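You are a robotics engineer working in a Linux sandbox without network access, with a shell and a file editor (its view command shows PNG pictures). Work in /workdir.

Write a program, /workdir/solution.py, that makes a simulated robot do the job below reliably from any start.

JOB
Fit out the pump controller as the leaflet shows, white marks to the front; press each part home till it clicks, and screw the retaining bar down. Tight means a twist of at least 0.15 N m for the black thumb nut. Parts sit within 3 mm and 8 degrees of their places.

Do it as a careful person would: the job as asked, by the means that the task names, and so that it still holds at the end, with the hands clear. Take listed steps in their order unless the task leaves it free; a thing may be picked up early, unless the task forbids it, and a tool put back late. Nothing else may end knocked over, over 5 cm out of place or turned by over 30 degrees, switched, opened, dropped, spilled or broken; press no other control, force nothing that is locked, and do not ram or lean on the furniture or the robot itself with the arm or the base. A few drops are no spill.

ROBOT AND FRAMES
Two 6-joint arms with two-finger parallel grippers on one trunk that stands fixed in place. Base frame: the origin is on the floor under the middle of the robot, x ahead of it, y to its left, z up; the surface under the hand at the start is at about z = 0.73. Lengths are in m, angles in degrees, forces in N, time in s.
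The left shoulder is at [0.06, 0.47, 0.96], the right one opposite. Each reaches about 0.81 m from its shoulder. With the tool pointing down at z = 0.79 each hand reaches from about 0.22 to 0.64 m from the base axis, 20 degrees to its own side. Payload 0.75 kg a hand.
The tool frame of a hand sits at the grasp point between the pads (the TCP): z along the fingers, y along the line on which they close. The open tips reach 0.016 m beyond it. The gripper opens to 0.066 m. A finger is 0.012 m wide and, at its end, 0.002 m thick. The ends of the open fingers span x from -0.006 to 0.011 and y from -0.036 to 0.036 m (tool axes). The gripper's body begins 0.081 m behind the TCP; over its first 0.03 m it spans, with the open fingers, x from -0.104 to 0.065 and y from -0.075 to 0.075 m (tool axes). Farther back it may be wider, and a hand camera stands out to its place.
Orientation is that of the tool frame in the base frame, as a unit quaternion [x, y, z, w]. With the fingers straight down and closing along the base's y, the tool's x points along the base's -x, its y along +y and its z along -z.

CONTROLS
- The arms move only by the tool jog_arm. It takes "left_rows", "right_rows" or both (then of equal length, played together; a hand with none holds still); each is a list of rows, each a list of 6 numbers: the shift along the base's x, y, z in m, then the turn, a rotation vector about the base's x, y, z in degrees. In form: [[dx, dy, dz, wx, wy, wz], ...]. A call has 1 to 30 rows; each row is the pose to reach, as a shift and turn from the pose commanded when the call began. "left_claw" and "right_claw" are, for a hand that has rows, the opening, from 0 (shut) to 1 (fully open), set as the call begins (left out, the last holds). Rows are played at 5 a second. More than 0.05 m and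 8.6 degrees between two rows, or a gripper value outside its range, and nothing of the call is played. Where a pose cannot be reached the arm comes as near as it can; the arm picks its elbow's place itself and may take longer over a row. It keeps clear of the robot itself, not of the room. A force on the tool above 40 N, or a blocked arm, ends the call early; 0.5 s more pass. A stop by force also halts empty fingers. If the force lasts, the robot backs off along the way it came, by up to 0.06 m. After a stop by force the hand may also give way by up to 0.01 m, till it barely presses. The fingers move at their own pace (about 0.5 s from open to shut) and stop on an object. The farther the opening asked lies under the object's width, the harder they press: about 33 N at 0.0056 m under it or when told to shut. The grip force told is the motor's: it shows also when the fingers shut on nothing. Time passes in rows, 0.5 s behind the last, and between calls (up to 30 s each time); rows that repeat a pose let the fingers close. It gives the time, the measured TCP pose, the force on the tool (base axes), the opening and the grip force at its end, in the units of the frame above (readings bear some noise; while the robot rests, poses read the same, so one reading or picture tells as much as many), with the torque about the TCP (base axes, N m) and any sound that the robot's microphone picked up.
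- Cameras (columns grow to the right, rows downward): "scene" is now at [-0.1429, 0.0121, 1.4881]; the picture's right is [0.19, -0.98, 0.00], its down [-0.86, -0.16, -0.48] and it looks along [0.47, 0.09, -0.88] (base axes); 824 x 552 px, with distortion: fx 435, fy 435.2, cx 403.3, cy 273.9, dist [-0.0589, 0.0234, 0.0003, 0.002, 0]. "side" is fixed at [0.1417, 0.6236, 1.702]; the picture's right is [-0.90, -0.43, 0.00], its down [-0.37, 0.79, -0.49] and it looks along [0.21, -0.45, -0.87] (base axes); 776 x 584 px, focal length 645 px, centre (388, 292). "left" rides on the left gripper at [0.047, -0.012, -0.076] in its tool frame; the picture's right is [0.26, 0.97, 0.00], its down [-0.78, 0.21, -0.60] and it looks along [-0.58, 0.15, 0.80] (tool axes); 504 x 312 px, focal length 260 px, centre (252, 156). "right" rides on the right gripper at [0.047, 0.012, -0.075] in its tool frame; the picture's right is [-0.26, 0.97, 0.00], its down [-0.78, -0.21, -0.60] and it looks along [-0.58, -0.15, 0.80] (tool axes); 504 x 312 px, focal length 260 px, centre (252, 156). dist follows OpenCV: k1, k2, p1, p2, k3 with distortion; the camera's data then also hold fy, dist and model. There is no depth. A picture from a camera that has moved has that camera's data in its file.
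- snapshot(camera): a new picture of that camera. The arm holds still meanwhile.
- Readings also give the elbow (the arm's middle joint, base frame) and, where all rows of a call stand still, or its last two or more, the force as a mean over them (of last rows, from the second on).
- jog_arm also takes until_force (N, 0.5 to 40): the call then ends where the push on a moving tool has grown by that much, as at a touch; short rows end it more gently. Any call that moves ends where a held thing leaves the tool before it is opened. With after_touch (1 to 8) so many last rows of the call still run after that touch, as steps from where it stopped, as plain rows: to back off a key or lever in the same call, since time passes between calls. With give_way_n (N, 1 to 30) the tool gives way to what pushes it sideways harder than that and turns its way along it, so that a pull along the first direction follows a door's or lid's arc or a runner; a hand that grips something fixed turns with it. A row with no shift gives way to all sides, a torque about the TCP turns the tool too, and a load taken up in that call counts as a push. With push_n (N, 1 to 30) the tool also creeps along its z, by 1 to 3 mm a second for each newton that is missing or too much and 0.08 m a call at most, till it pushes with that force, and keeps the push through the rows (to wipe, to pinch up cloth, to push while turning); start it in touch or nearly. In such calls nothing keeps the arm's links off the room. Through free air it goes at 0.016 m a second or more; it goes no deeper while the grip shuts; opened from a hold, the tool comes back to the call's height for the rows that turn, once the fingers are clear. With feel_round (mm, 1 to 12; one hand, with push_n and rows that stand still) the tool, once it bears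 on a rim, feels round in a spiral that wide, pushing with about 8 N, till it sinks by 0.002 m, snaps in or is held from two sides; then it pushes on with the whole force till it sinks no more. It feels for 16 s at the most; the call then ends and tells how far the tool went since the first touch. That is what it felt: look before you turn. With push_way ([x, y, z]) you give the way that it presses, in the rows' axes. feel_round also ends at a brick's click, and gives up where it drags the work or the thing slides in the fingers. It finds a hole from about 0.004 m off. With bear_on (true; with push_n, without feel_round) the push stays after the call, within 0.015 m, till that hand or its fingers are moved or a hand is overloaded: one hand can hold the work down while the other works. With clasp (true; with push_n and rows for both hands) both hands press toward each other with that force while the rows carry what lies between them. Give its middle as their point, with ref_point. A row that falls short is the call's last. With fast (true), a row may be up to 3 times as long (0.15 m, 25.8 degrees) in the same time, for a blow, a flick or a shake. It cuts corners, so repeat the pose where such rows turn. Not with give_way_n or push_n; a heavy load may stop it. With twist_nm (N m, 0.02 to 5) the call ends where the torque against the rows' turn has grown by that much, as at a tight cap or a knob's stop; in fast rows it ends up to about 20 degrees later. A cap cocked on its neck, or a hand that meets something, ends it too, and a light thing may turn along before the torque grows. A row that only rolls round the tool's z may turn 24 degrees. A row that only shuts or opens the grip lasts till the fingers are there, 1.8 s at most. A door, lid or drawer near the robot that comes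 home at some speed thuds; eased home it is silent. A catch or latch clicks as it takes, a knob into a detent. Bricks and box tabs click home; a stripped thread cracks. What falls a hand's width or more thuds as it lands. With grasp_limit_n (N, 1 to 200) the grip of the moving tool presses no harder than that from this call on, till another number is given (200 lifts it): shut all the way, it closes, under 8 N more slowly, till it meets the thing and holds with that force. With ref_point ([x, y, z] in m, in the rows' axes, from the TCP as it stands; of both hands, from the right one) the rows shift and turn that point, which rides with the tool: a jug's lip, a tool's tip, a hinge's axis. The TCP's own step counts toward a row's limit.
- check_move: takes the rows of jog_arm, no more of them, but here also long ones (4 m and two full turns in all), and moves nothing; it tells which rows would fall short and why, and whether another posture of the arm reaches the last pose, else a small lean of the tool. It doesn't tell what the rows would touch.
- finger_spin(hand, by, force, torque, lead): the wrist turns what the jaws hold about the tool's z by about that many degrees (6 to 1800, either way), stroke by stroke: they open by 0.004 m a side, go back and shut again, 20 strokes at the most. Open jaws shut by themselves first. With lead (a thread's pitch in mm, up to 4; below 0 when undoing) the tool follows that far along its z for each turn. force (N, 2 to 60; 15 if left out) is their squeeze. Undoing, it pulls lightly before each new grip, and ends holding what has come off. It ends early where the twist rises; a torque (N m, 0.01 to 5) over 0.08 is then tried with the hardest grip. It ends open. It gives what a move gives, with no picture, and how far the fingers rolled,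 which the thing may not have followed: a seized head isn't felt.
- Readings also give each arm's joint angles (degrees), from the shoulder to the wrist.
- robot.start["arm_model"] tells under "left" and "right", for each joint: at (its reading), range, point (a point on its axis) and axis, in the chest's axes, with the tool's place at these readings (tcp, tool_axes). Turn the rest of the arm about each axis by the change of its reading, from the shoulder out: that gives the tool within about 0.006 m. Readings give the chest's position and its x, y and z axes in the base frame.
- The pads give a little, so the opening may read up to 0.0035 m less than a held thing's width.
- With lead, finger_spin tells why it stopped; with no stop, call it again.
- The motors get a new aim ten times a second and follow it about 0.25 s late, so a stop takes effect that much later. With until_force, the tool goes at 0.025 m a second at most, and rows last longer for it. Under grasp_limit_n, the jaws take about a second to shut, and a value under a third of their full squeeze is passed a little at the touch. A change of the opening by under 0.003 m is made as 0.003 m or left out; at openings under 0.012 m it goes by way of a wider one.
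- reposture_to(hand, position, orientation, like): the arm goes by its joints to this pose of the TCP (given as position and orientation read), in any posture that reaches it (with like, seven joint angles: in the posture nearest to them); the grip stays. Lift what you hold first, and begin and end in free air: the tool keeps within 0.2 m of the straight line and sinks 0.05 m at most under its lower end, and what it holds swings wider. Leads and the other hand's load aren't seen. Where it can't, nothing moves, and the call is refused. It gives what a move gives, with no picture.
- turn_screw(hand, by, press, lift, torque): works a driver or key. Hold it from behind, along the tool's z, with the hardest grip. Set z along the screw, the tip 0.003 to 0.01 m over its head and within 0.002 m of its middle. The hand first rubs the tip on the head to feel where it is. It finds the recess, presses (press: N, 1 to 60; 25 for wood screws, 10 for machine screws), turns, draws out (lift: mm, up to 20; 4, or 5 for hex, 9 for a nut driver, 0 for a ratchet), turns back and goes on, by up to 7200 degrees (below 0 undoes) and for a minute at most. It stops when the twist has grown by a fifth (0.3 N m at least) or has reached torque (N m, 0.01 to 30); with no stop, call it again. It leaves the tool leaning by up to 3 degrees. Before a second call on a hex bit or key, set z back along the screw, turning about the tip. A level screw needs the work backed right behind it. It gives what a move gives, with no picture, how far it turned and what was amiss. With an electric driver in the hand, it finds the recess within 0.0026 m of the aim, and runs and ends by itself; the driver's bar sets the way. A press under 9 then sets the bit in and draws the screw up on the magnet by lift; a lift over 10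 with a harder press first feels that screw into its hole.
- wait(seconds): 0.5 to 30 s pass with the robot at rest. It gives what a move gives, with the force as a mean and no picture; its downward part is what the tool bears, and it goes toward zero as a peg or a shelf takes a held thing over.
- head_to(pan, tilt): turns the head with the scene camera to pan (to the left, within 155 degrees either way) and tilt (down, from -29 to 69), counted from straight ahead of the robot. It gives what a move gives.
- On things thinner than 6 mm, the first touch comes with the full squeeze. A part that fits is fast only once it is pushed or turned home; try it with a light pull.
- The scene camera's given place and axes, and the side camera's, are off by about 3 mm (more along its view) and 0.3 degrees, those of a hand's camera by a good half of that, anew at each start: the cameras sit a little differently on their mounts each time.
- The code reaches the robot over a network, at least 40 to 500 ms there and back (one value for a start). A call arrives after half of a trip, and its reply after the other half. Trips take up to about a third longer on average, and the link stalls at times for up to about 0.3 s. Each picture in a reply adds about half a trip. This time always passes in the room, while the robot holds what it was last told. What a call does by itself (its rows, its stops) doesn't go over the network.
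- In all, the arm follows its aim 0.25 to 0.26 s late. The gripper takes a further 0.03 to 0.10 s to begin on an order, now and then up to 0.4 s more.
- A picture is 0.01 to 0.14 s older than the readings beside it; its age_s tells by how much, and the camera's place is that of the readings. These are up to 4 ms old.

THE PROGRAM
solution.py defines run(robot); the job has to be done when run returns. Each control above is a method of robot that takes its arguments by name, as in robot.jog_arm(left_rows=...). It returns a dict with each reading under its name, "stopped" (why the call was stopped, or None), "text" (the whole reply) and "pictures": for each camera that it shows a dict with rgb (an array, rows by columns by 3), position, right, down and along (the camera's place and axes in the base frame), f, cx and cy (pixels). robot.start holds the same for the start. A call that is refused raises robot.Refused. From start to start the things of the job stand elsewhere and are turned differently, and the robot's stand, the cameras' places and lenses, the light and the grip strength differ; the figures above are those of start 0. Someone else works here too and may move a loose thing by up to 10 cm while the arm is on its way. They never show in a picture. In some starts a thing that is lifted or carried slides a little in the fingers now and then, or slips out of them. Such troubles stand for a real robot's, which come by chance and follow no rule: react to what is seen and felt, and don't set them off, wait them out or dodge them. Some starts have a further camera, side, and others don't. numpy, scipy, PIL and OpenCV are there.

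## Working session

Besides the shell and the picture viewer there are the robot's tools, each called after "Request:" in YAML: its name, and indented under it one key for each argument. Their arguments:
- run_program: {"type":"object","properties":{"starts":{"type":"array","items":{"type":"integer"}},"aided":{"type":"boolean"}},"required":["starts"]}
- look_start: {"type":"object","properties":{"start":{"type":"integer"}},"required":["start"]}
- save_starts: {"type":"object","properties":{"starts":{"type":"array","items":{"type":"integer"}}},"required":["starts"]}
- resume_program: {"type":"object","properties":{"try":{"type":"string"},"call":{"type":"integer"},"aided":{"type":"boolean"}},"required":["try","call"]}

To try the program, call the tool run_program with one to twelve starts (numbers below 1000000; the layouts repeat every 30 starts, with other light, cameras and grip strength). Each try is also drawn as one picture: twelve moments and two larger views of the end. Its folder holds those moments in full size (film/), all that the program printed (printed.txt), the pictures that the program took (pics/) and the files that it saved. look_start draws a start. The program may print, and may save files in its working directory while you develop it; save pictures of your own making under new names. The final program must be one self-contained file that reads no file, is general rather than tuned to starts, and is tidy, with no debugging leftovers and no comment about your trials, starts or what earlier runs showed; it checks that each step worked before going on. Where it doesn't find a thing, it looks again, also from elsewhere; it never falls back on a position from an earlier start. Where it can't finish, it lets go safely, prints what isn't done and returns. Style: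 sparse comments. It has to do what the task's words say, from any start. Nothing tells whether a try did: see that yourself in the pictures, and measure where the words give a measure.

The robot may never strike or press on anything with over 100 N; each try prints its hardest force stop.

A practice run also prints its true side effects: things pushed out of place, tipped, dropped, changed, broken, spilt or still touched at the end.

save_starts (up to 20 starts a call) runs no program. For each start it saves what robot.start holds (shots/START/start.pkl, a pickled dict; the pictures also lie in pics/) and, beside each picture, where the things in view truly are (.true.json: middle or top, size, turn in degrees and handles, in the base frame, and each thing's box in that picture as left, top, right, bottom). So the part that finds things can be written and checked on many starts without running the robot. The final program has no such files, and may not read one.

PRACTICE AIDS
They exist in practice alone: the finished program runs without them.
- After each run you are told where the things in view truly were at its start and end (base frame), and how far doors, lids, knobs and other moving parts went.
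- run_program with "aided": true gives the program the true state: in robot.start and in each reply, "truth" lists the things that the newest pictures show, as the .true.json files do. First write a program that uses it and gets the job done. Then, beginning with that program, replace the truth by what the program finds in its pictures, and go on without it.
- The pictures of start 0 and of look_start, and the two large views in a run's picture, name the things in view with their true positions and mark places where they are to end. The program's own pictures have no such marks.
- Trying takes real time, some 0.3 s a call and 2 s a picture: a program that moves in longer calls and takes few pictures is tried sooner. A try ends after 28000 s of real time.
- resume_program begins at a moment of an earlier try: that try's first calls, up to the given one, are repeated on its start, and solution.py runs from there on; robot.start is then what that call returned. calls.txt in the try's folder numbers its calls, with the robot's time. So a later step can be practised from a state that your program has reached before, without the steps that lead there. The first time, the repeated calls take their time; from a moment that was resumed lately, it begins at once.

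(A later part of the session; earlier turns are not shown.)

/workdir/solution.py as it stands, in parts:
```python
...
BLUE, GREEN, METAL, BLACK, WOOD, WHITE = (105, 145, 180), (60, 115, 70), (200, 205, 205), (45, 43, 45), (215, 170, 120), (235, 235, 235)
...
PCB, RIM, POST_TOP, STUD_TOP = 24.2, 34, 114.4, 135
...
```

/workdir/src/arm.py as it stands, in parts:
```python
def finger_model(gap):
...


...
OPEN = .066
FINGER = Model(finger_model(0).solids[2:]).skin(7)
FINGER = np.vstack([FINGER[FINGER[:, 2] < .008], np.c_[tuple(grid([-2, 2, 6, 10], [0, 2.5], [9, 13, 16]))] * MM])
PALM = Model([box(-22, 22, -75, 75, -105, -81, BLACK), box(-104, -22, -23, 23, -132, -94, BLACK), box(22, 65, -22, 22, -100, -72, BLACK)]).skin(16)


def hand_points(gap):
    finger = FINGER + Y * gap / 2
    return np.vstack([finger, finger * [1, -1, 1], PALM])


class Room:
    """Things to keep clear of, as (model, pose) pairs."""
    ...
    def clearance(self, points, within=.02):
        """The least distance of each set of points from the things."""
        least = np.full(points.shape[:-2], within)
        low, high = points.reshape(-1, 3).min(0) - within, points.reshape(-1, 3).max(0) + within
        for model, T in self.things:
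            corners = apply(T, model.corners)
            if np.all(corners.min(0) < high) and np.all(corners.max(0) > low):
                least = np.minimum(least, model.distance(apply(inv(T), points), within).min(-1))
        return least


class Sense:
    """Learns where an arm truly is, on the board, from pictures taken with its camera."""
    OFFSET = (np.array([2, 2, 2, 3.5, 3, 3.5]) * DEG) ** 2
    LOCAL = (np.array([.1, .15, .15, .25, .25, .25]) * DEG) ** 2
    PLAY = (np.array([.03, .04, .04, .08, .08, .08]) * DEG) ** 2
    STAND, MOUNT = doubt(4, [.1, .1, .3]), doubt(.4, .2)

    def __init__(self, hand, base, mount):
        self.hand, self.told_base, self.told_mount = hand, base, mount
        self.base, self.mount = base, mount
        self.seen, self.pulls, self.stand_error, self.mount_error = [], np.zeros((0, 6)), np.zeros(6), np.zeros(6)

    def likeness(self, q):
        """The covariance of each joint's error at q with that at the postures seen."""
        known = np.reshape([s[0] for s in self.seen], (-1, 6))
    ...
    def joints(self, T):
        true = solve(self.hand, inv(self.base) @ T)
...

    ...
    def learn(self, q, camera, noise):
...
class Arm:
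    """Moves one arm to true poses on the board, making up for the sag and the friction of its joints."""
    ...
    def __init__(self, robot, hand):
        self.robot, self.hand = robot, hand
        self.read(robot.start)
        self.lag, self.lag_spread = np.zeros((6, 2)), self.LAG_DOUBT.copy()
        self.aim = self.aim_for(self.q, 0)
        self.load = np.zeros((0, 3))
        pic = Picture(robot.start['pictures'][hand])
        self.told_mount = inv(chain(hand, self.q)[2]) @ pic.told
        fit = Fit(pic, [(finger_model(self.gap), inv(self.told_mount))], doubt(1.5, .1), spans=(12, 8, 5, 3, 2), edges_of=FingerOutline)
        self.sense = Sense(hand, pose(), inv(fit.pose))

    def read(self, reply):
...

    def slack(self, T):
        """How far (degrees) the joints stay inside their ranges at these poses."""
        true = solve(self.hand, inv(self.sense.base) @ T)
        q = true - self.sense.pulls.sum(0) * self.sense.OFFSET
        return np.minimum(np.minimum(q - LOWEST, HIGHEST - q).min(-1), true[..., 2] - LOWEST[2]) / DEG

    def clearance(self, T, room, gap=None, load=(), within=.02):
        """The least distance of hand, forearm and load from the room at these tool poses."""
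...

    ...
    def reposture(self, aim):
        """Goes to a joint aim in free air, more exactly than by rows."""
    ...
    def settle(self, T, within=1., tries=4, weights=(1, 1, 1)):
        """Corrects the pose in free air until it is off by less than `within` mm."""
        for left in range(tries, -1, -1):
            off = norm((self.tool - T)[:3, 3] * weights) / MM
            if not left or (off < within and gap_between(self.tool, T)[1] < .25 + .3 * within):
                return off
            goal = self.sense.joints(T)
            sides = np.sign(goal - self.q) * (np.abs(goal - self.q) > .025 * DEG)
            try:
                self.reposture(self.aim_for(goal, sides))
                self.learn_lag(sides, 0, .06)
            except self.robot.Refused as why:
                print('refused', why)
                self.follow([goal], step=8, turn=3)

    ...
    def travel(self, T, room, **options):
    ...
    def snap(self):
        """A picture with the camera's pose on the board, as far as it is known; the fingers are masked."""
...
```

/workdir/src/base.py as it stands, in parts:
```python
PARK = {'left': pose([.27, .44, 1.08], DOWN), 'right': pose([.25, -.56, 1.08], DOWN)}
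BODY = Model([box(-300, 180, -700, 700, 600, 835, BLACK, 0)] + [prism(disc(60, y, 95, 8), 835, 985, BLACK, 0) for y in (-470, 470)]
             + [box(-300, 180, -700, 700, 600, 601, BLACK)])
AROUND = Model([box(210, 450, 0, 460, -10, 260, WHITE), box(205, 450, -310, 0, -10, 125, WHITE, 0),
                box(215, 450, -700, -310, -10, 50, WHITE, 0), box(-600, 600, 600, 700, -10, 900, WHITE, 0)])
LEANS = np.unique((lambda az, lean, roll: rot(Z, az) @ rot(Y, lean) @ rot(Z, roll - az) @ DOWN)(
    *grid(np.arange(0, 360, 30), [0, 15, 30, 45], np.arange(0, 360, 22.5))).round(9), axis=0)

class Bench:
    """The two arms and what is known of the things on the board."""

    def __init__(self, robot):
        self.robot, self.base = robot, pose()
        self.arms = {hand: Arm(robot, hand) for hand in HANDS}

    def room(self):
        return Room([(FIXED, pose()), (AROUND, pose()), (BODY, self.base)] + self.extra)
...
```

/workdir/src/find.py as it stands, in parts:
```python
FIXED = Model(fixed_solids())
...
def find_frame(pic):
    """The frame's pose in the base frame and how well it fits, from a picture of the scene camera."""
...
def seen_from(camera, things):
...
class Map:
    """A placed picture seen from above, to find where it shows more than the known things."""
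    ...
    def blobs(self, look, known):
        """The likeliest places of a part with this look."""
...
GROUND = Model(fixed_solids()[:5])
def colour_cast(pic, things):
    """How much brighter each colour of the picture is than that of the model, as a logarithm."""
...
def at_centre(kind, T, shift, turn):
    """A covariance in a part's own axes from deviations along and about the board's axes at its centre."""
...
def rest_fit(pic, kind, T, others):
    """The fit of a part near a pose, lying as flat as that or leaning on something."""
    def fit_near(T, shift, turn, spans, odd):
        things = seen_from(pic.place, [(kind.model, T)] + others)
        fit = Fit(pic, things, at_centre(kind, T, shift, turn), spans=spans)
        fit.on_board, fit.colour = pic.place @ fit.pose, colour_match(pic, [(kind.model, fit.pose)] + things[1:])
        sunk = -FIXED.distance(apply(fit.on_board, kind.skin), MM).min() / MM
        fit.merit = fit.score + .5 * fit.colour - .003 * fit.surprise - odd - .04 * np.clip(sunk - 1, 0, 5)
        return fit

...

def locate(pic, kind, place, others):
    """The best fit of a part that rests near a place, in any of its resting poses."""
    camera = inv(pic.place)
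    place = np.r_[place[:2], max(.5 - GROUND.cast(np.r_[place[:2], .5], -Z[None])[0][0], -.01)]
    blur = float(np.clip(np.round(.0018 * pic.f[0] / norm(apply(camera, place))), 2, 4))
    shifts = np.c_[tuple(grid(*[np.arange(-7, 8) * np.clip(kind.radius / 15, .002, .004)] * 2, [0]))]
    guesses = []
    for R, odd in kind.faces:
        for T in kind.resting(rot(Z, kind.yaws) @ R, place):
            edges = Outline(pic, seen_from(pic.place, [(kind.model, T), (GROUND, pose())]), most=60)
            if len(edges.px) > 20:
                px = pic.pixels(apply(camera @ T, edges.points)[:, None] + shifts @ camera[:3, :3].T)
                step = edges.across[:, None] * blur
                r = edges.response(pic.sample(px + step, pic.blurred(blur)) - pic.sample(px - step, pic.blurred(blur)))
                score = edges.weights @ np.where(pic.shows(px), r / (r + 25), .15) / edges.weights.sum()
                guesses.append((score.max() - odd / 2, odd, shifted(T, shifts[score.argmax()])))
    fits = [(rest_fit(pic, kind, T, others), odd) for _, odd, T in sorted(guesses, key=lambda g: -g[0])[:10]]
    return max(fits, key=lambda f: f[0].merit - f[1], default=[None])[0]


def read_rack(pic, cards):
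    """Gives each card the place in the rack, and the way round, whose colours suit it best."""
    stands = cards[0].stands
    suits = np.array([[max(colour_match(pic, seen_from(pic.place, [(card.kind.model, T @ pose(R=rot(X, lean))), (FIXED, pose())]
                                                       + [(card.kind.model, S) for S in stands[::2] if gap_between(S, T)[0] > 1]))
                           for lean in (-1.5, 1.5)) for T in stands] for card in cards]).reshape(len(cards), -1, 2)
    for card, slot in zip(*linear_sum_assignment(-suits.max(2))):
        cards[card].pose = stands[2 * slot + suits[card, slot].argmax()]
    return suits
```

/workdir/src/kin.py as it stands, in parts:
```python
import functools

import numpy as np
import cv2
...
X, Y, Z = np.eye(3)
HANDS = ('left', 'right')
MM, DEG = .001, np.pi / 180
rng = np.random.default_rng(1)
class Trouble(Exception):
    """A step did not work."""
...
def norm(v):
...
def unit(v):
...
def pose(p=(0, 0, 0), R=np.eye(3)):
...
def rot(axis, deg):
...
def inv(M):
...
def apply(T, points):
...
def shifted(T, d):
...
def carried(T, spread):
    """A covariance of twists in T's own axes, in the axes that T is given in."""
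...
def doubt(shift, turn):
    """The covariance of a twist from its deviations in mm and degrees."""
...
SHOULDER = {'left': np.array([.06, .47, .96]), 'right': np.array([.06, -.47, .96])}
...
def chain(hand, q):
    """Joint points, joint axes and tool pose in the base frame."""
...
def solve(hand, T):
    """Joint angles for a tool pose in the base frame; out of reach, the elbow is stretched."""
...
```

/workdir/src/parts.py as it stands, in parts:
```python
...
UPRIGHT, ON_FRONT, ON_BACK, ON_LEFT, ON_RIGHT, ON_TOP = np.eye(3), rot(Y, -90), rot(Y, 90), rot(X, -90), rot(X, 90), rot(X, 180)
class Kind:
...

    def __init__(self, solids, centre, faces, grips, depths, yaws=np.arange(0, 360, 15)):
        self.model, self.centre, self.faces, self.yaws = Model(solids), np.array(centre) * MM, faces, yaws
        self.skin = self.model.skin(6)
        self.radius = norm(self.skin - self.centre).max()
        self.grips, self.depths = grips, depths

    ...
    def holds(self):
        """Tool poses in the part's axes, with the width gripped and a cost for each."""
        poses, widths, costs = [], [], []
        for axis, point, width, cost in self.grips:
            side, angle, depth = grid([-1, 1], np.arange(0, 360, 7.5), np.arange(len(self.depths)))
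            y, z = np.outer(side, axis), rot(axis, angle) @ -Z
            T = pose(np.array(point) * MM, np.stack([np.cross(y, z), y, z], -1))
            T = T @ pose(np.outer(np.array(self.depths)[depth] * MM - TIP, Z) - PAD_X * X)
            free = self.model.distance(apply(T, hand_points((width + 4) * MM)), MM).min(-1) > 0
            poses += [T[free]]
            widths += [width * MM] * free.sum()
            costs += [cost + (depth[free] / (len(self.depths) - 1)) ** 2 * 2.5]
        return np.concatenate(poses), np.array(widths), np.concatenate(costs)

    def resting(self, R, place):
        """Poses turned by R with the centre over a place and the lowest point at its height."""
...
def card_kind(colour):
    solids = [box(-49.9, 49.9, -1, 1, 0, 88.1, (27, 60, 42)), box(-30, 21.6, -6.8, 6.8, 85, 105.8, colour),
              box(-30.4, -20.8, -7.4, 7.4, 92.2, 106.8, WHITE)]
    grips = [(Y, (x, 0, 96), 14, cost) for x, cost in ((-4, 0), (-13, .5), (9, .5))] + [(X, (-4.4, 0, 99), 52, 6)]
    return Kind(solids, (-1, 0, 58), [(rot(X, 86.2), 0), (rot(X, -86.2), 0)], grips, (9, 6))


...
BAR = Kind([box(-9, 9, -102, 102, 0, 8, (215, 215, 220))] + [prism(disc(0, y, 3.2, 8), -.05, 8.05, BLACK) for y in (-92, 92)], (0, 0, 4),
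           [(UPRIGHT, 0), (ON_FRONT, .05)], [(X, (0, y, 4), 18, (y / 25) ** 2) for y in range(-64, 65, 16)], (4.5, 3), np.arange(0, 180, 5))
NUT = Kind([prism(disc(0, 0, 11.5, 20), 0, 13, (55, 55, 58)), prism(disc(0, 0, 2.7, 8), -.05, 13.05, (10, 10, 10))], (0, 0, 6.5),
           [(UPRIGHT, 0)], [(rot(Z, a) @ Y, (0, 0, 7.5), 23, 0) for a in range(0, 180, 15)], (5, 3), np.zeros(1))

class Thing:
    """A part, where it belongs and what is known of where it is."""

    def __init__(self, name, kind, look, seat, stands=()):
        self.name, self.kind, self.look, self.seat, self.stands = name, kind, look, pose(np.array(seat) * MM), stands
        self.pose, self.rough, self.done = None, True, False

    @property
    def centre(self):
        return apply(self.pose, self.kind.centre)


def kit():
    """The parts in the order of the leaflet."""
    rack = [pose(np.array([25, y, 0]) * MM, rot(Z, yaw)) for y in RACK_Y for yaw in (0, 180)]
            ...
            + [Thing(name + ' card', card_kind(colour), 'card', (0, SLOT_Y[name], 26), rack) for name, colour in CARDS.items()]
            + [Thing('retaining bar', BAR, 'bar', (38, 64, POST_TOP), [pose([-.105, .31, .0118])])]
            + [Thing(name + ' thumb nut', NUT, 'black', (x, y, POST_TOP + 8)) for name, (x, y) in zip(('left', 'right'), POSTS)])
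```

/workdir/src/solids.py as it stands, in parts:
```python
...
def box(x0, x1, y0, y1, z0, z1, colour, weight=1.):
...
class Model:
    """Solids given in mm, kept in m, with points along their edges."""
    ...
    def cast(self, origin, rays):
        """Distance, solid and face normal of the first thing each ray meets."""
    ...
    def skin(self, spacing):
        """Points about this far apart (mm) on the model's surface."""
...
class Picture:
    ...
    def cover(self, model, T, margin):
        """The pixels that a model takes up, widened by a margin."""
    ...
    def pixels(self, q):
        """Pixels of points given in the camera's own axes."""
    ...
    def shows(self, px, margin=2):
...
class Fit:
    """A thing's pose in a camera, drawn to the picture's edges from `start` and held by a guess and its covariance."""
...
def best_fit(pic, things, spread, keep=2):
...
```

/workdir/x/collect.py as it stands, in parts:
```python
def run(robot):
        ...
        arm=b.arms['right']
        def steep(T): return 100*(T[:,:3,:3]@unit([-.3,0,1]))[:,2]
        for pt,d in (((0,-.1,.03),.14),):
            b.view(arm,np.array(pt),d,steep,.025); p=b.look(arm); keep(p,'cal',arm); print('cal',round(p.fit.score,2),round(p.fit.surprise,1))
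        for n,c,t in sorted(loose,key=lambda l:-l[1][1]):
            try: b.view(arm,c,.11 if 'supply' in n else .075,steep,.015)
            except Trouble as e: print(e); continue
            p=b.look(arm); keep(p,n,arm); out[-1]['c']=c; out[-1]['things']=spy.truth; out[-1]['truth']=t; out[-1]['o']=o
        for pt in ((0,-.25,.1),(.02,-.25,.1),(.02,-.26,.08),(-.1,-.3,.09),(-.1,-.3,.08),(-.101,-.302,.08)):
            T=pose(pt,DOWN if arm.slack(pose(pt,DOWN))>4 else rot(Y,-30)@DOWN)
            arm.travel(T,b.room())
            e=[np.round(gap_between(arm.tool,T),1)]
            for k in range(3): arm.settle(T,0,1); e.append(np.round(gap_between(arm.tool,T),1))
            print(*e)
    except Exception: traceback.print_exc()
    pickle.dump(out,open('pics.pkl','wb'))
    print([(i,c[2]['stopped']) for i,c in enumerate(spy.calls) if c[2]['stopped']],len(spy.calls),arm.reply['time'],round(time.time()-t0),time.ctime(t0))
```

```bash
cd /workdir && python - <<'EOF'
s=open('/workdir/src/find.py').read()
s=s.replace("        for T in kind.resting(rot(Z, kind.yaws) @ R, place):\n","""        poses = kind.resting(rot(Z, kind.yaws) @ R, place)
        sight = pic.place[:3, 3] - place
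        for T in shifted(poses, sight * [1, 1, 0] * (apply(poses[0], kind.centre)[2] - point[2]) / sight[2]):
""").replace("def locate(pic, kind, place, others):","def locate(pic, kind, point, others):")
s=s.replace("place = np.r_[place[:2], max(.5 - GROUND.cast(np.r_[place[:2], .5], -Z[None])[0][0], -.01)]","place = np.r_[point[:2], max(.5 - GROUND.cast(np.r_[point[:2], .5], -Z[None])[0][0], -.01)]")
s=s.replace("The best fit of a part that rests near a place, in any of its resting poses.","The best fit of a part that is seen about at a point, in any of its resting poses.")
s=s.replace("fit = Fit(pic, things, at_centre(kind, T, shift, turn), spans=spans)","fit = Fit(pic, things, at_centre(kind, T, shift, turn) + carried(inv(T), pic.spread), spans=spans)")
s=s.replace("    return suits\n","")
open('/workdir/src/find.py','w').write(s)

s=open('/workdir/src/parts.py').read()
s=s.replace("np.arange(0, 360, 7.5)","np.arange(0, 360, 5)")
s=s.replace("(38, 64, POST_TOP)","(38, 64, POST_TOP)")
open('/workdir/src/parts.py','w').write(s)

s=open('/workdir/src/arm.py').read()
s=s.replace("        self.load = np.zeros((0, 3))\n","        self.thing, self.grasp = None, None\n")
s=s.replace('''    def slack(self, T):''','''    @property
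    def load(self):
        return apply(self.grasp, self.thing.kind.skin) if self.thing else ()

    def slack(self, T):''')
s=s.replace("""            except self.robot.Refused as why:
                print('refused', why)
""","""            except self.robot.Refused:
""")
open('/workdir/src/arm.py','w').write(s)

s=open('/workdir/src/base.py').read()
s=s[:s.index('class Bench')]+'''def steep(T):
    """Low where the hand's camera looks straight down."""
    return 100 * (T[:, :3, :3] @ unit([-.3, 0, 1]))[:, 2]


class Bench:
    """The two arms and what is known of the things on the board."""

    def __init__(self, robot):
        self.robot, self.base, self.things = robot, pose(), kit()
        self.arms = {hand: Arm(robot, hand) for hand in HANDS}
        self.busy = None

    def known(self, but=None):
        return [(t.kind.model, t.pose) for t in self.things if t.pose is not None and t is not but]

    def scenery(self, but=None):
        held = [(arm.thing.kind.model, arm.tool @ arm.grasp) for arm in self.arms.values() if arm.thing not in (None, but)]
        return [(FIXED, pose())] + self.known(but) + held

    def room(self, but=None):
        return Room([(FIXED, pose()), (AROUND, pose()), (BODY, self.base)] + self.known(but))

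    def set_up(self):
        for hand, arm in self.arms.items():
            arm.reposture(solve(hand, PARK[hand]))
        for pan, tilt in (self.robot.start['head pan, tilt'], (0, 52), (25, 55), (-25, 55)):
            self.robot.head_to(pan=pan, tilt=tilt)
            frame, score = find_frame(Picture(self.robot.snapshot(camera='scene')['pictures']['scene']))
            if score > .4:
                break
        else:
            raise Trouble('the controller frame was not found')
        self.base = inv(frame)
        for hand, arm in self.arms.items():
            arm.sense = Sense(hand, self.base, arm.sense.mount)
        pic = self.overview()
        read_rack(pic, [t for t in self.things if t.look == 'card'])
        self.seek(pic, self.things)

    def overview(self):
        """A picture from the head, with both arms out of the way."""
        self.use(None)
        pic = Picture(self.robot.snapshot(camera='scene')['pictures']['scene'])
        fit = best_fit(pic, [(FIXED, inv(self.base @ pic.told))], carried(self.base @ pic.told, doubt(4, .4)))
        pic.place, pic.spread = inv(fit.pose), doubt(.5, .1)
        pic.hidden = pic.cover(BODY, inv(pic.place) @ self.base, 0)
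        pic.cast = colour_cast(pic, self.scenery())
        return pic

    def use(self, arm):
        """Parks the other arm; at its first use an arm takes its bearings from the frame."""
        if self.busy not in (None, arm):
            self.busy.travel(self.base @ PARK[self.busy.hand], self.room())
        self.busy = arm
        if arm and len(arm.sense.seen) < 2:
            side = 1 if arm.hand == 'left' else -1
            for point, distance in ((-.04, .14 * side, .05), .15), ((-.06, .17 * side, .03), .11):
                self.view(arm, np.array(point), distance, margin=.025)
                self.look(arm)

    def look(self, arm):
        """A picture from the hand, placed on the board by the fixed things that it shows."""
        pic = arm.snap()
        fit = best_fit(pic, seen_from(pic.place, self.scenery()), pic.spread)
        pic.placed = fit.score > .42 and fit.length > 250 and fit.surprise < 25
        if pic.placed:
            arm.sense.learn(arm.q, inv(fit.measured), fit.noise)
            pic.place, pic.spread = arm.tool @ arm.sense.mount, inv(inv(pic.spread) + fit.knowledge)
        pic.fit, pic.cast = fit, colour_cast(pic, self.scenery())
        return pic

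    def view(self, arm, point, distance, wish=steep, margin=.012):
        """Goes to where the hand's camera sees a point between the finger tips."""
        T = pose(point - distance * (LEANS @ [-.15, 0, 1]), LEANS)
        T = T[arm.slack(T) > 3]
        cost = np.abs(arm.sense.joints(T) - arm.q).max(1) / DEG * .3 + wish(T)
        room = self.room()
        for some in np.array_split(T[np.argsort(cost)], len(T) // 20 + 1):
            for goal in some[arm.clearance(some, room, load=arm.load, within=margin + MM) > margin] if len(some) else ():
                return arm.travel(goal, room)
        raise Trouble('the %s hand cannot look there' % arm.hand)

    def nearest_arm(self, point):
        """The arm in use, unless the other is much nearer."""
        return min(self.arms.values(), key=lambda arm: max(norm(apply(self.base, SHOULDER[arm.hand]) - point), .62) - .02 * (arm is self.busy))

    def seek(self, pic, things):
        """Gives the missing ones of these things a rough pose if the picture shows them."""
        plan = Map(pic)
        for thing in sorted((t for t in things if t.pose is None), key=lambda t: (t.look == 'grey', -t.kind.radius)):
            fits = (rest_fit(pic, thing.kind, T, self.scenery()) for T in thing.stands[:1] if thing.look == 'bar')
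            places = [p for p in plan.blobs(thing.look, self.known()) if all(norm(p - q) > .015 for q in thing.ruled_out)][:4]
            for fit in itertools.chain(fits, (locate(pic, thing.kind, p, self.scenery()) for p in places)):
                if fit and fit.merit > .72:
                    thing.pose, thing.rough = fit.on_board, True
                    break

    def confirm(self, pic, thing):
        """Fits a thing anew in a near picture; tells whether it is there."""
        others = self.scenery(thing)
        fit = rest_fit(pic, thing.kind, thing.pose, others)
        if not thing.stands and (thing.rough or fit.merit < thing.merit - .15):
            fit = max(fit, locate(pic, thing.kind, thing.centre, others) or fit, key=lambda f: f.merit)
        self.last_fit = fit
        if fit.merit > .62:
            thing.pose, thing.rough, thing.merit = fit.on_board, False, fit.merit
        return fit.merit > .62

    def inspect(self, thing):
        """Looks at a roughly known thing from near by, and at others in the same picture."""
        arm = self.nearest_arm(thing.centre)
        self.use(arm)
        self.view(arm, thing.centre, .06 + 1.1 * thing.kind.radius)
        pic = self.look(arm)
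        for other in self.things:
            if other is not thing and other.pose is not None and other.rough and not other.stands:
                q = apply(inv(pic.place) @ other.pose, other.kind.skin)
                if norm(q).max() < .2 and pic.shows(pic.pixels(q)).all():
                    self.confirm(pic, other)
        if not self.confirm(pic, thing):
            thing.ruled_out.append(thing.centre * [1, 1, 0] + Z * .012)
            thing.pose = None
            self.seek(pic, [thing])

    def find(self, thing):
        """Makes sure where a thing is, looking from the head and from the hands as needed."""
        lookouts = [None] + [np.array([x, y, 0]) for y in (-.3, -.1, .1, .3) for x in (-.11, .04)] + [None]
        for _ in range(25):
            if thing.pose is not None:
                if not thing.rough:
                    thing.ruled_out = []
                    return
                self.inspect(thing)
            elif lookouts:
                point = lookouts.pop(0)
                if point is None:
                    self.seek(self.overview(), self.things)
                else:
                    arm = self.nearest_arm(point)
                    self.use(arm)
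                    self.view(arm, point, .18)
                    self.seek(self.look(arm), [thing])
        raise Trouble('it was not found')
'''
open('/workdir/src/base.py','w').write(s)
s=open('/workdir/src/parts.py').read()
s=s.replace("self.pose, self.rough, self.done = None, True, False","self.pose, self.rough, self.merit, self.ruled_out, self.done = None, True, 0, [], False")
open('/workdir/src/parts.py','w').write(s)
s=open('/workdir/src/kin.py').read()
s=s.replace("import functools\n","import functools\nimport itertools\n")
open('/workdir/src/kin.py','w').write(s)
EOF
cat > src/plan.py <<'EOF'


BACK_OFF, LIFT, REGRASP = .045, .03, 5


class Planner:
    """Chooses holds and places to set a thing down, so that it gets from where it is to its seat."""

    def __init__(self, bench, thing):
        self.thing, self.kind, self.room, self.arms = thing, thing.kind, bench.room(thing), list(bench.arms.values())
        self.holds, self.widths, self.costs = self.kind.holds
        self.holder = next((arm for arm in self.arms if arm.thing is thing), None)
        if self.holder:
            self.holds = np.concatenate([self.holds, [inv(self.holder.grasp)]])
            self.widths, self.costs = np.r_[self.widths, self.holder.gap + 2 * MM], np.r_[self.costs, 0]

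    def places(self, count):
        """Free poses in which the thing can rest."""
        stands = np.reshape([T for T in self.thing.stands if self.room.clearance(apply(T, self.kind.centre)[None]) > .008], (-1, 4, 4))
        if self.thing.look == 'card':
            return stands
        faces, odd = map(np.array, zip(*self.kind.faces))
        R = faces[rng.choice(len(faces), 6 * count, p=self.kind.liking)]
        spots = rng.uniform([-.165, -.41, 0], [.11, .41, 0], (len(R), 3))
        T = self.kind.resting(rot(Z, rng.uniform(0, 360, len(R))) @ R, spots)
        corners = apply(T, self.kind.model.corners)
        on_board = np.all(np.abs(corners[..., :2] - [-.03, 0]) < [.16, .435], (1, 2))
        corners = apply(T, self.kind.skin[::4])
        corners[..., 2] = .0085
        return np.concatenate([stands, T[on_board & (self.room.clearance(corners) > .008)][:count]])

    def reach_costs(self, arm, P, seat):
        """What each hold costs at each of some poses of the thing, as far as the joints and the board decide."""
        costs = np.full((len(P), len(self.holds)), np.inf, 'f4')
        up = P[:, 2, :3]
        tilt = np.arccos(np.clip(-up @ self.holds[:, :3, 2].T, -1, 1)) / DEG
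        low = P[:, 2, 3:] + up @ self.holds[:, :3, 3].T
        i, j = np.nonzero(tilt < 62)
        extremes = PALM[ConvexHull(PALM).vertices]
        free = low[i, j] + (np.einsum('na,nab->nb', up[i], self.holds[j, :3, :3]) @ extremes.T).min(1) > MM
        i, j = i[free], j[free]
        slack = np.full(len(i), np.inf)
        for back, lift in (0, 0), (BACK_OFF, 0), (0, self.kind.lift):
            T = P[i] @ self.holds[j]
            slack = np.minimum(slack, arm.slack(shifted(T, Z * lift - T[:, :3, 2] * back)))
            i, j, slack = i[slack > 1], j[slack > 1], slack[slack > 1]
        costs[i, j] = 8 / (slack + 1) + self.costs[j] / 2 + (tilt[i, j] / (self.kind.seat_tilt if seat else 50)) ** 2
        return costs

    def room_costs(self, arm, P, costs):
        """The costs of the holds at one pose, with the room round the hand counted in."""
        costs = costs.copy()
        for width in np.unique(self.widths):
            j = np.flatnonzero(np.isfinite(costs) & (self.widths == width))
            clear = np.full(len(j), .006)
            for back, lift in (0, 0), (BACK_OFF, 0), (.015, 0), (0, LIFT):
                if len(j):
                    T = P @ self.holds[j]
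                    T = shifted(T, Z * lift - T[:, :3, 2] * back)
                    clear = np.minimum(clear, arm.clearance(T, self.room, min(width + self.kind.spare, OPEN), within=.006))
                    costs[j[clear < MM]] = np.inf
                    j, clear = j[clear >= MM], clear[clear >= MM]
            costs[j] += 3 * MM / clear
        return costs

    def next_step(self):
        """The arm, its hold and the pose to bring the thing to, and whether that is the seat."""
        goals = self.thing.seat @ self.kind.likenesses
        for count in 0, 500, 2500:
            P = np.concatenate([[pose() if self.holder else self.thing.pose], goals, self.places(count)])
            spots = 1 + len(goals)
            costs = np.stack([np.vstack([self.reach_costs(arm, P[:1], False), self.reach_costs(arm, goals, True),
                                         self.reach_costs(arm, P[spots:], False)]) for arm in self.arms], 1)
            checked = np.zeros(len(P), bool)
            if self.holder:
                checked[0], costs[0] = True, np.inf
                costs[0, self.arms.index(self.holder), -1] = 0
                costs[1:, :, -1] = np.where(np.isfinite(costs[0, :, -1]), costs[1:, :, -1], np.inf)
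            path = list(range(spots))
            for _ in range(60):
                for p in path:
                    if not checked[p]:
                        checked[p], costs[p] = True, [self.room_costs(arm, P[p], row) for arm, row in zip(self.arms, costs[p])]
                total, path, grips = cheapest(costs.reshape(len(P), -1), spots)
                if total == np.inf or checked[path].all():
                    break
            self.report = count, total, [(p < spots, P[p]) for p in path], grips, _
            if checked[path].all() and total < (np.inf if count == 2500 else 8 if count == 0 else 20):
                arm, hold = divmod(grips[0], len(self.holds))
                return self.arms[arm], self.holds[hold], self.widths[hold], P[path[0]], path[0] < spots
        raise Trouble('no way to bring it to its place was found')


def cheapest(costs, spots):
    """The cheapest way from row 0 to one of the rows before `spots`, setting down twice at most: cost, rows, columns."""
    best, holding, stages = (np.inf, [], []), costs[0], []
    for regrasps in range(3):
        arrived = holding + costs
        stages.append((holding, arrived.min(1)))
        p = 1 + stages[-1][1][1:spots].argmin()
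        if stages[-1][1][p] < best[0]:
            rows, columns = [p], []
            for k in range(regrasps, -1, -1):
                columns.insert(0, (stages[k][0] + costs[rows[0]]).argmin())
                if k:
                    rows.insert(0, spots + (stages[k - 1][1][spots:] + costs[spots:, columns[0]]).argmin())
            best = stages[-1][1][p], rows, columns
        if len(costs) == spots:
            break
        holding = (stages[-1][1][spots:, None] + costs[spots:]).min(0) + REGRASP
    return best
EOF
python - <<'EOF'
s=open('/workdir/src/parts.py').read()
s=s.replace('''    def __init__(self, solids, centre, faces, grips, depths, yaws=np.arange(0, 360, 15)):
        self.model, self.centre, self.faces, self.yaws = Model(solids), np.array(centre) * MM, faces, yaws
''','''    def __init__(self, solids, centre, faces, grips, depths, yaws=np.arange(0, 360, 15), lift=.03, spare=.011, seat_tilt=22, likenesses=(0,)):
        self.model, self.centre, self.faces, self.yaws = Model(solids), np.array(centre) * MM, faces, yaws
        self.lift, self.spare, self.seat_tilt, self.likenesses = lift, spare, seat_tilt, pose(R=rot(Z, likenesses))
        liking = np.array([3 if R is UPRIGHT else odd == 0 for R, odd in faces])
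        self.liking = liking / liking.sum()
''')
s=s.replace("grips, (9, 6))","grips, (9, 6), lift=.075)")
s=s.replace("(4.5, 3), np.arange(0, 180, 5))","(4.5, 3), np.arange(0, 180, 5),\n           spare=.005, seat_tilt=40, likenesses=(0, 180))")
s=s.replace("(5, 3), np.zeros(1))","(5, 3), np.zeros(1), seat_tilt=6)")
s=s.replace("(38, 64, POST_TOP)","(38, 64, POST_TOP + 8)")
open('/workdir/src/parts.py','w').write(s)
EOF
echo "kin solids place arm parts find base plan" > src/ORDER
cat > tplan.py <<'EOF'
from devlib import *
import json
def fake(N):
    st=pickle.load(open(f'shots/{N}/start.pkl','rb'))
    tr={}
    for f in ('scene','side','left','right'):
        try: J=json.load(open(f'shots/{N}/pics/000_{f}.true.json'))
        except FileNotFoundError: continue
        J=J['things'] if isinstance(J,dict) else J
        for t in J: tr[(t['name'],tuple(t['centre']))]=t
    tr=list(tr.values())
    F=[t for t in tr if t['name']=='controller frame'][0]['centre']; o=np.array([F[0],F[1],.74])
    b=Bench.__new__(Bench); b.base=pose(-o); b.things=kit(); b.arms={}; b.busy=None
    for h in HANDS:
        a=Arm.__new__(Arm); a.hand=h; a.sense=Sense(h,b.base,pose()); a.thing=None; a.gap=OPEN; b.arms[h]=a
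    for th in b.things:
        w={'green':'green term','grey':'grey term','amber':'relay','steel':'supply','black':'nut','bar':'retaining','card':th.name.split()[0]+' plug-in'}[th.look]
        c=[t for t in tr if w in t['name']]
        if not c: print('missing',th.name); continue
        t=c[0]; tr.remove(t); c=np.array(t['centre'])-o
        if th.stands:
            th.pose=min(th.stands,key=lambda T:abs(T[1,3]-c[1])+.01*((T[0,0]>0)!=(t['yaw']<0)))
        else:
            R=UPRIGHT if t['tilt']<45 else ON_LEFT if th.look=='steel' else ON_FRONT
            th.pose=th.kind.resting(rot(Z,t['yaw']+90)@R,c*[1,1,0])
        th.rough=False
    return b,o
if __name__=='__main__':
  for N in map(int,sys.argv[1:]):
    b,o=fake(N); print('==',N,o)
    for th in b.things:
        t=time.time()
        if th.pose is None: th.pose=th.seat; continue
        P=Planner(b,th)
        try: P.next_step(); ok=''
        except Trouble as e: ok='FAIL'
        count,total,path,grips,it=P.report; H=len(P.holds); prev=th.pose; d=[]
        for (seat,T),g in zip(path,grips):
            h=P.holds[g%H]; tl=lambda A:np.arccos(-(A@h)[2,2])/DEG
            d.append('%s w%.0f c%.1f %.0f>%.0f(%s)'%('LR'[g//H],P.widths[g%H]/MM,P.costs[g%H],tl(prev),tl(T),'seat' if seat else '%d,%d %s'%(T[0,3]/MM,T[1,3]/MM,'up' if T[2,2]>.9 else 'ly'))); prev=T
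        print(th.name[:11].ljust(11),ok,count,'%.1f'%total,' '.join(d),'it',it,'%.1fs'%(time.time()-t))
        th.pose=th.seat
EOF
python tplan.py 0 14
```

```text
== 0 [0.392 0.1   0.74 ]Traceback (most recent call last):
  File "/workdir/tplan.py", line 35, in <module>
    try: P.next_step(); ok=''
         ~~~~~~~~~~~^^
  File "/workdir/src/plan.py", line 70, in next_step
    P = np.concatenate([[pose() if self.holder else self.thing.pose], goals, self.places(count)])
                                                                             ~~~~~~~~~~~^^^^^^^
  File "/workdir/src/plan.py", line 30, in places
    return np.concatenate([stands, T[on_board & (self.room.clearance(corners) > .008)][:count]])
                                                 ~~~~~~~~~~~~~~~~~~~^^^^^^^^^
  File "/workdir/src/arm.py", line 39, in clearance
    low, high = points.reshape(-1, 3).min(0) - within, points.reshape(-1, 3).max(0) + within
                ~~~~~~~~~~~~~~~~~~~~~~~~~^^^
    return umr_minimum(a, axis, None, out, keepdims, initial, where)
ValueError: zero-size array to reduction operation minimum which has no identity
```

```bash
cd /workdir && sed -i "s/        if self.thing.look == 'card':\n            return stands//" src/plan.py && python - <<'EOF'
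s=open('/workdir/src/plan.py').read()
s=s.replace("if self.thing.look == 'card':","if self.thing.look == 'card' or not count:")
open('/workdir/src/plan.py','w').write(s)
EOF
python tplan.py 0 14 1
```

```text
Still running in the background as job /tmp/bash_jobs.1000/94ff556a1664 (pid 3579).
```

```bash
cat /tmp/bash_jobs.1000/94ff556a1664/stdout /tmp/bash_jobs.1000/94ff556a1664/stderr; free -m; kill -- -$(cat /tmp/bash_jobs.1000/94ff556a1664/pid); cd /workdir; python -c "
from devlib import *
for t in kit()[1:]:
    t0=time.time(); print(t.name,len(t.kind.holds[0]),len(t.kind.skin),time.time()-t0)
"
```

```text
               total        used        free      shared  buff/cache   available
Mem:            3984         506        3545          13         113        3478
Swap:              0           0           0
grey plug 864 101 0.0632162094116211
rear relay 864 142 0.05846738815307617
front relay 864 142 2.1457672119140625e-06
supply module 864 522 0.0607600212097168
red card 1060 674 0.07998013496398926
yellow card 1060 674 0.07781982421875
blue card 1060 674 0.07463622093200684
black card 1060 674 0.0789937973022461
orange card 1060 674 0.07651591300964355
retaining bar 2592 322 0.17078351974487305
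left thumb nut 3456 60 0.2402961254119873
right thumb nut 3456 60 3.5762786865234375e-06
```

```bash
cd /workdir && cat > t.py <<'EOF'
from tplan import *
import cProfile,pstats
b,o=fake(0)
pr=cProfile.Profile(); pr.enable()
P=Planner(b,b.things[0]); P.next_step(); print(P.report[:2],P.report[-1])
pr.disable(); pstats.Stats(pr).sort_stats('cumtime').print_stats(16)
EOF
timeout 200 python -u t.py | cut -c1-150
```

```text
Traceback (most recent call last):
  File "/workdir/t.py", line 5, in <module>
    P=Planner(b,b.things[0]); P.next_step(); print(P.report[:2],P.report[-1])
                              ~~~~~~~~~~~^^
  File "/workdir/src/plan.py", line 91, in next_step
    raise Trouble('no way to bring it to its place was found')
devlib.Trouble: no way to bring it to its place was found
```

```bash
cd /workdir && cat > t.py <<'EOF'
from tplan import *
b,o=fake(0)
for th in b.things[:5:2]:
  P=Planner(b,th); arm=b.arms['right']; H=P.holds
  ang=np.round(np.arctan2(-H[:,0,2],-H[:,2,2])/DEG); side=H[:,1,1]
  for name,T in (('start',th.pose),('up',th.kind.resting(rot(Z,140),np.array([-.13,-.28,0]))),('up',th.kind.resting(rot(Z,-40),np.array([-.13,-.33,0]))),('seat',th.seat)):
    t=time.time(); c=P.reach_costs(arm,T[None],False)[0]; t1=time.time(); c2=P.room_costs(arm,T,c)
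    for s in (1,-1):
        m=(side*s>.9)
        print(th.name,name,s,[np.unique(ang[m&np.isfinite(x)])[[0,-1]] if (m&np.isfinite(x)).any() else None for x in (c,c2)],'%.2f %.2f'%(t1-t,time.time()-t1))
t=time.time(); Pl=P.places(500); print(len(Pl),time.time()-t); c=P.reach_costs(arm,Pl,False); print(time.time()-t)
EOF
timeout 200 python -u t.py | cut -c1-150
```

```text
green plug start 1 [array([ 50., 135.]), array([ 70., 120.])] 0.00 0.10
green plug start -1 [array([ 50., 145.]), array([ 65., 130.])] 0.00 0.10
green plug up 1 [array([-60.,  50.]), array([-60.,  10.])] 0.00 0.22
green plug up -1 [array([-50.,  60.]), array([-50.,  15.])] 0.00 0.22
green plug up 1 [array([-60.,  50.]), array([-15.,  45.])] 0.00 0.20
green plug up -1 [array([-50.,  60.]), array([-10.,  40.])] 0.00 0.20
green plug seat 1 [array([-60.,  10.]), array([-50.,  10.])] 0.00 0.17
green plug seat -1 [array([-60.,  10.]), array([-30.,  10.])] 0.00 0.17
rear relay start 1 [array([ 35., 135.]), array([ 35., 125.])] 0.00 0.15
rear relay start -1 [array([ 45., 135.]), array([ 45., 130.])] 0.00 0.15
rear relay up 1 [array([-60.,  50.]), array([-60.,  15.])] 0.00 0.23
rear relay up -1 [array([-50.,  60.]), array([-50.,  15.])] 0.00 0.23
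rear relay up 1 [array([-60.,  50.]), array([-15.,  50.])] 0.00 0.22
rear relay up -1 [array([-50.,  60.]), array([-15.,  45.])] 0.00 0.22
rear relay seat 1 [array([-60.,   5.]), array([-60.,   5.])] 0.00 0.16
rear relay seat -1 [array([-60.,   5.]), array([-60.,   5.])] 0.00 0.16
supply module start 1 [None, None] 0.00 0.12
supply module start -1 [None, None] 0.00 0.12
supply module up 1 [array([-60.,  55.]), array([-60.,  20.])] 0.00 0.22
supply module up -1 [array([-55.,  60.]), array([-55.,  20.])] 0.00 0.22
supply module up 1 [array([-60.,  55.]), array([-20.,  55.])] 0.00 0.21
supply module up -1 [array([-55.,  60.]), array([-20.,  60.])] 0.00 0.22
supply module seat 1 [array([-60., -10.]), array([-55., -10.])] 0.00 0.12
supply module seat -1 [array([-60.,  -5.]), array([-60., -20.])] 0.00 0.12
247 0.7327017784118652
0.8695921897888184
```

```bash
cd /workdir && python - <<'EOF'
s=open('/workdir/src/arm.py').read()
s=s.replace('''        return least


class Sense''','''        return least

    @functools.cached_property
    def reliefs(self):
        """Heights in cells of 1 mm, with every thing widened by 1, 5 and 40 mm."""
        top = np.full((1200, 1600), -.01, 'f4')
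        for c in sorted((apply(T, s.corners * MM) for model, T in self.things for s in model.solids), key=lambda c: c[:, 2].max()):
            cv2.fillConvexPoly(top, cv2.convexHull(np.rint(c[:, 1::-1] / MM + [800, 600]).astype('i4')), float(c[:, 2].max()))
        return [cv2.dilate(top, np.ones((2 * k + 1,) * 2)) for k in (1, 4, 40)]

    def headroom(self, points, *reliefs):
        """How far each set of points stays above some of the reliefs."""
        i, j = (np.clip(points[..., k] * 1000 + (middle + .5), 0, 2 * middle - 1).astype('i4') for k, middle in enumerate((600, 800)))
        return [(points[..., 2] - self.reliefs[k].take(i * 1600 + j)).min(-1) for k in reliefs]


class Sense''')
s=s.replace('''

def hand_points(gap):
    finger = FINGER + Y * gap / 2
    return np.vstack([finger, finger * [1, -1, 1], PALM])
''','''

def hand_points(gap, finger=FINGER, palm=PALM):
    finger = finger + Y * gap / 2
    return np.vstack([finger, finger * [1, -1, 1], palm])
''')
s=s.replace('''PALM = Model([box(-22, 22, -75, 75, -105, -81, BLACK), box(-104, -22, -23, 23, -132, -94, BLACK), box(22, 65, -22, 22, -100, -72, BLACK)]).skin(16)
''','''PALM_BOXES = [box(-22, 22, -75, 75, -105, -81, BLACK), box(-104, -22, -23, 23, -132, -94, BLACK), box(22, 65, -22, 22, -100, -72, BLACK)]
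PALM = Model(PALM_BOXES).skin(16)
EDGES = [np.vstack([model.corners, model.points]) for model in (Model(finger_model(0).solids[2:3], 9), Model(PALM_BOXES, 30))]
''')
open('/workdir/src/arm.py','w').write(s)
EOF
cat > src/plan.py <<'EOF'


BACK_OFF, REGRASP = .045, 5


class Planner:
    """Chooses holds and places to set a thing down, so that it gets from where it is to its seat."""

    def __init__(self, bench, thing):
        self.thing, self.kind, self.room, self.arms = thing, thing.kind, bench.room(thing), list(bench.arms.values())
        self.holds, self.widths, self.costs = self.kind.holds
        self.holder = next((arm for arm in self.arms if arm.thing is thing), None)
        if self.holder:
            self.holds = np.concatenate([self.holds, [inv(self.holder.grasp)]])
            self.widths, self.costs = np.r_[self.widths, self.holder.width], np.r_[self.costs, 0]

    def places(self, count):
        """Free poses in which the thing can rest."""
        stands = np.reshape([T for T in self.thing.stands if self.room.clearance(apply(T, self.kind.centre)[None]) > .003], (-1, 4, 4))
        if self.thing.look == 'card':
            return stands
        R = np.array([R for R, _ in self.kind.faces])[rng.choice(len(self.kind.faces), 8 * count, p=self.kind.liking)]
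        T = self.kind.resting(rot(Z, rng.uniform(0, 360, len(R))) @ R, rng.uniform([-.165, -.41, 0], [.11, .41, 0], (len(R), 3)))
        T = T[np.all(np.abs(apply(T, self.kind.model.corners)[..., :2] - [-.03, 0]) < [.16, .435], (1, 2))]
        shadow = apply(T, self.kind.skin[::3]) * [1.15, 1.15, 0] - apply(T, self.kind.centre[None]) * [.15, .15, 0]
        return np.concatenate([stands, T[self.room.headroom(shadow, 1)[0] > -MM][:count]])

    def rate(self, P, useful, usual_tilt):
        """What each hold of each arm costs at some poses of the thing."""
        costs = np.full((len(P), 2, len(self.holds)), np.inf, 'f4')
        tilt = np.arccos(np.clip(-P[:, 2, :3] @ self.holds[:, :3, 2].T, -1, 1)) / DEG
        for width in np.unique(self.widths):
            pairs = np.argwhere((tilt < 62) & (self.widths == width) & useful)
            points = hand_points(min(width + self.kind.spare, OPEN), *EDGES).astype('f4')
            for some in np.array_split(pairs, len(pairs) // 3000 + 1):
                T = P[some[:, 0]] @ self.holds[some[:, 1]]
                near, wide = self.room.headroom(apply(T.astype('f4'), points), 0, 1)
                free = (near > 1.2 * MM) & (self.room.headroom(apply(T, np.outer([-.14, -.2], Z)), 2)[0] > .035)
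                (i, j), T = some[free].T, T[free]
                cost = 3 * MM / near[free] + 1.5 * (wide[free] < MM) + self.costs[j] / 2 + (tilt[i, j] / usual_tilt) ** 2
                for k, arm in enumerate(self.arms):
                    slack = arm.slack(np.stack([T, shifted(T, -BACK_OFF * T[:, :3, 2]), shifted(T, self.kind.lift * Z)])).min(0)
                    costs[i, k, j] = np.where(slack > 1, cost + 8 / (np.abs(slack) + 1), np.inf)
        return costs

    def next_step(self):
        """The arm, its hold and its width, the pose to bring the thing to, and whether that is the seat."""
        goals = self.thing.seat @ self.kind.likenesses
        first, last = self.rate((pose() if self.holder else self.thing.pose)[None], True, 50), self.rate(goals, True, self.kind.seat_tilt)
        if self.holder:
            first[:] = np.inf
            first[0, self.arms.index(self.holder), -1] = 0
        useful = np.isfinite(np.concatenate([first, last])).any((0, 1))
        for count, holds, enough in (0, useful, 7), (700, useful, 19), (1500, True, np.inf):
            P = np.concatenate([[pose()], goals, self.places(count)])
            costs = np.concatenate([first, last, self.rate(P[1 + len(goals):], holds, 50)])
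            if self.holder:
                costs[:, 1 - self.arms.index(self.holder), -1] = np.inf
            total, rows, columns = cheapest(costs.reshape(len(P), -1), 1 + len(goals))
            self.report = count, total, [(p <= len(goals), P[p]) for p in rows], columns, 0
            if total < enough:
                arm, hold = divmod(columns[0], len(self.holds))
                return self.arms[arm], self.holds[hold], self.widths[hold], P[rows[0]], rows[0] <= len(goals)
        raise Trouble('no way to bring it to its place was found')


def cheapest(costs, spots):
    """The cheapest way from row 0 to one of the rows before `spots`, setting down three times at most: cost, rows, columns."""
    best, holding, stages = (np.inf, [], []), costs[0], []
    for regrasps in range(4 if len(costs) > spots else 1):
        stages.append((holding, (holding + costs).min(1)))
        p = 1 + stages[-1][1][1:spots].argmin()
        if stages[-1][1][p] < best[0]:
            rows, columns = [p], []
            for k in range(regrasps, -1, -1):
                columns.insert(0, (stages[k][0] + costs[rows[0]]).argmin())
                if k:
                    rows.insert(0, spots + (stages[k - 1][1][spots:] + costs[spots:, columns[0]]).argmin())
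            best = stages[-1][1][p], rows, columns
        holding = (stages[-1][1][spots:, None] + costs[spots:]).min(0, initial=np.inf) + REGRASP
    return best
EOF
timeout 400 python -u tplan.py 0 14 1
```

```text
== 0 [0.392 0.1   0.74 ]
green plug   700 14.6 R w31 c2.5 35>55(51,-332 up) R w31 c0.0 5>5(seat) it 0 1.3s
grey plug    700 12.3 R w31 c0.6 30>60(98,-373 up) R w31 c0.0 0>0(seat) it 0 1.3s
rear relay   700 10.1 R w28 c0.6 40>50(26,-335 up) R w28 c0.0 5>5(seat) it 0 1.5s
front relay  1500 17.1 R w28 c0.6 0>0(-129,-201 ly) R w28 c0.6 40>50(32,-342 up) R w28 c0.0 0>0(seat) it 0 5.1s
supply modu  0 6.7 R w58 c1.0 55>35(seat) it 0 0.1s
red card     0 0.5 L w14 c0.0 0>0(seat) it 0 0.1s
yellow card  0 1.0 L w14 c0.0 5>5(seat) it 0 0.1s
blue card    0 1.0 L w14 c0.0 5>5(seat) it 0 0.1s
black card   0 1.0 L w14 c0.0 5>5(seat) it 0 0.1s
orange card  0 1.0 L w14 c0.0 5>5(seat) it 0 0.1s
retaining b  0 3.7 L w18 c0.4 5>5(seat) it 0 0.2s
left thumb   0 2.0 L w23 c0.0 0>0(seat) it 0 0.3s
right thumb  0 1.9 L w23 c0.0 0>0(seat) it 0 0.0s
== 14 [0.392 0.2   0.74 ]
green plug   700 12.3 R w31 c0.6 30>60(-140,-64 up) L w31 c0.0 0>0(seat) it 0 1.5s
grey plug    700 12.4 R w31 c0.6 30>60(-90,-195 up) L w31 c0.0 5>5(seat) it 0 1.5s
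rear relay   700 10.7 L w28 c0.6 30>60(-155,-245 up) L w28 c0.0 0>0(seat) it 0 1.1s
front relay  700 10.2 R w28 c0.6 35>55(-126,-89 up) L w28 c0.0 0>0(seat) it 0 1.5s
supply modu  700 8.6 R w58 c1.0 50>40(seat) it 0 1.3s
red card     0 0.5 L w14 c0.0 0>0(seat) it 0 0.1s
yellow card  0 1.0 L w14 c0.0 5>5(seat) it 0 0.2s
blue card    0 1.2 L w14 c0.0 5>5(seat) it 0 0.1s
black card   0 1.0 L w14 c0.0 5>5(seat) it 0 0.1s
orange card  0 1.0 L w14 c0.0 5>5(seat) it 0 0.2s
retaining b  0 3.7 L w18 c0.4 5>5(seat) it 0 0.1s
left thumb   0 6.8 L w23 c0.0 10>10(seat) it 0 0.0s
right thumb  700 11.6 R w23 c0.0 10>10(-145,-174 up) L w23 c0.0 0>0(seat) it 0 3.4s
== 1 [0.492 0.    0.74 ]
green plug   700 12.4 R w31 c2.5 40>50(-121,-271 up) R w31 c0.0 5>5(seat) it 0 1.4s
grey plug    700 13.8 R w31 c0.6 30>60(-154,-163 up) R w31 c0.0 0>0(seat) it 0 1.6s
rear relay   700 10.4 R w28 c0.6 40>50(-91,-241 up) R w28 c0.0 5>5(seat) it 0 1.0s
front relay  1500 21.1 R w28 c2.5 25>25(-133,-299 ly) R w28 c0.6 45>45(-51,-292 up) R w28 c0.0 0>0(seat) it 0 5.5s
supply modu  0 5.7 R w58 c1.0 60>30(seat) it 0 0.0s
red card     0 0.7 L w14 c0.0 5>5(seat) it 0 0.1s
yellow card  0 1.6 L w14 c0.0 5>5(seat) it 0 0.1s
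blue card    0 1.7 L w14 c0.0 10>10(seat) it 0 0.1s
black card   0 2.3 L w14 c0.0 20>20(seat) it 0 0.1s
orange card  0 4.1 L w14 c0.5 25>25(seat) it 0 0.3s
retaining b  0 5.4 L w18 c0.4 15>15(seat) it 0 0.1s
left thumb   700 10.5 R w23 c0.0 0>0(-159,7 up) L w23 c0.0 0>0(seat) it 0 5.0s
right thumb  700 18.6 R w23 c2.5 20>20(seat) it 0 4.6s
```

```bash
cd /workdir && ls runs/013_start3 runs/013_start3/pics | head -50; head -20 runs/013_start3/calls.txt | cut -c1-150; cat runs/013_start3/pics/$(ls runs/013_start3/pics | grep json | sed -n 8p); du -sh runs; df -h . | tail -1
```

```text
runs/013_start3:
calls.txt
film
film.png
pics
pics.pkl
printed.txt
solution.py

runs/013_start3/pics:
000_left.json
000_left.png
000_right.json
000_right.png
000_scene.json
000_scene.png
000_side.json
000_side.png
005_scene.json
005_scene.png
008_right.json
008_right.png
010_right.json
010_right.png
013_right.json
013_right.png
015_right.json
015_right.png
017_right.json
017_right.png
020_right.json
020_right.png
022_right.json
022_right.png
024_right.json
024_right.png
1 1.9 s reposture_to
2 4.2 s reposture_to
3 5.3 s head_to
4 5.4 s snapshot
5 11.7 s jog_arm
6 11.8 s snapshot
7 14.5 s jog_arm
8 14.6 s snapshot
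9 17.4 s jog_arm
10 17.5 s snapshot
11 19.3 s jog_arm
12 19.4 s snapshot
13 21.6 s jog_arm
14 21.7 s snapshot
15 23.4 s jog_arm
16 23.5 s snapshot
17 25.2 s jog_arm
18 25.3 s snapshot
19 27.4 s jog_arm
20 27.5 s snapshot
{"position": [0.62, -0.2852, 0.9059], "right": [-0.8475, -0.522, -0.096], "down": [-0.511, 0.7536, 0.4136], "along": [-0.1435, 0.3995, -0.9054], "f": 260.5, "cx": 252.0, "cy": 156.0, "age_s": 0.035}319M	runs
/dev/vda        252G  2.0G   80G   3% /
```

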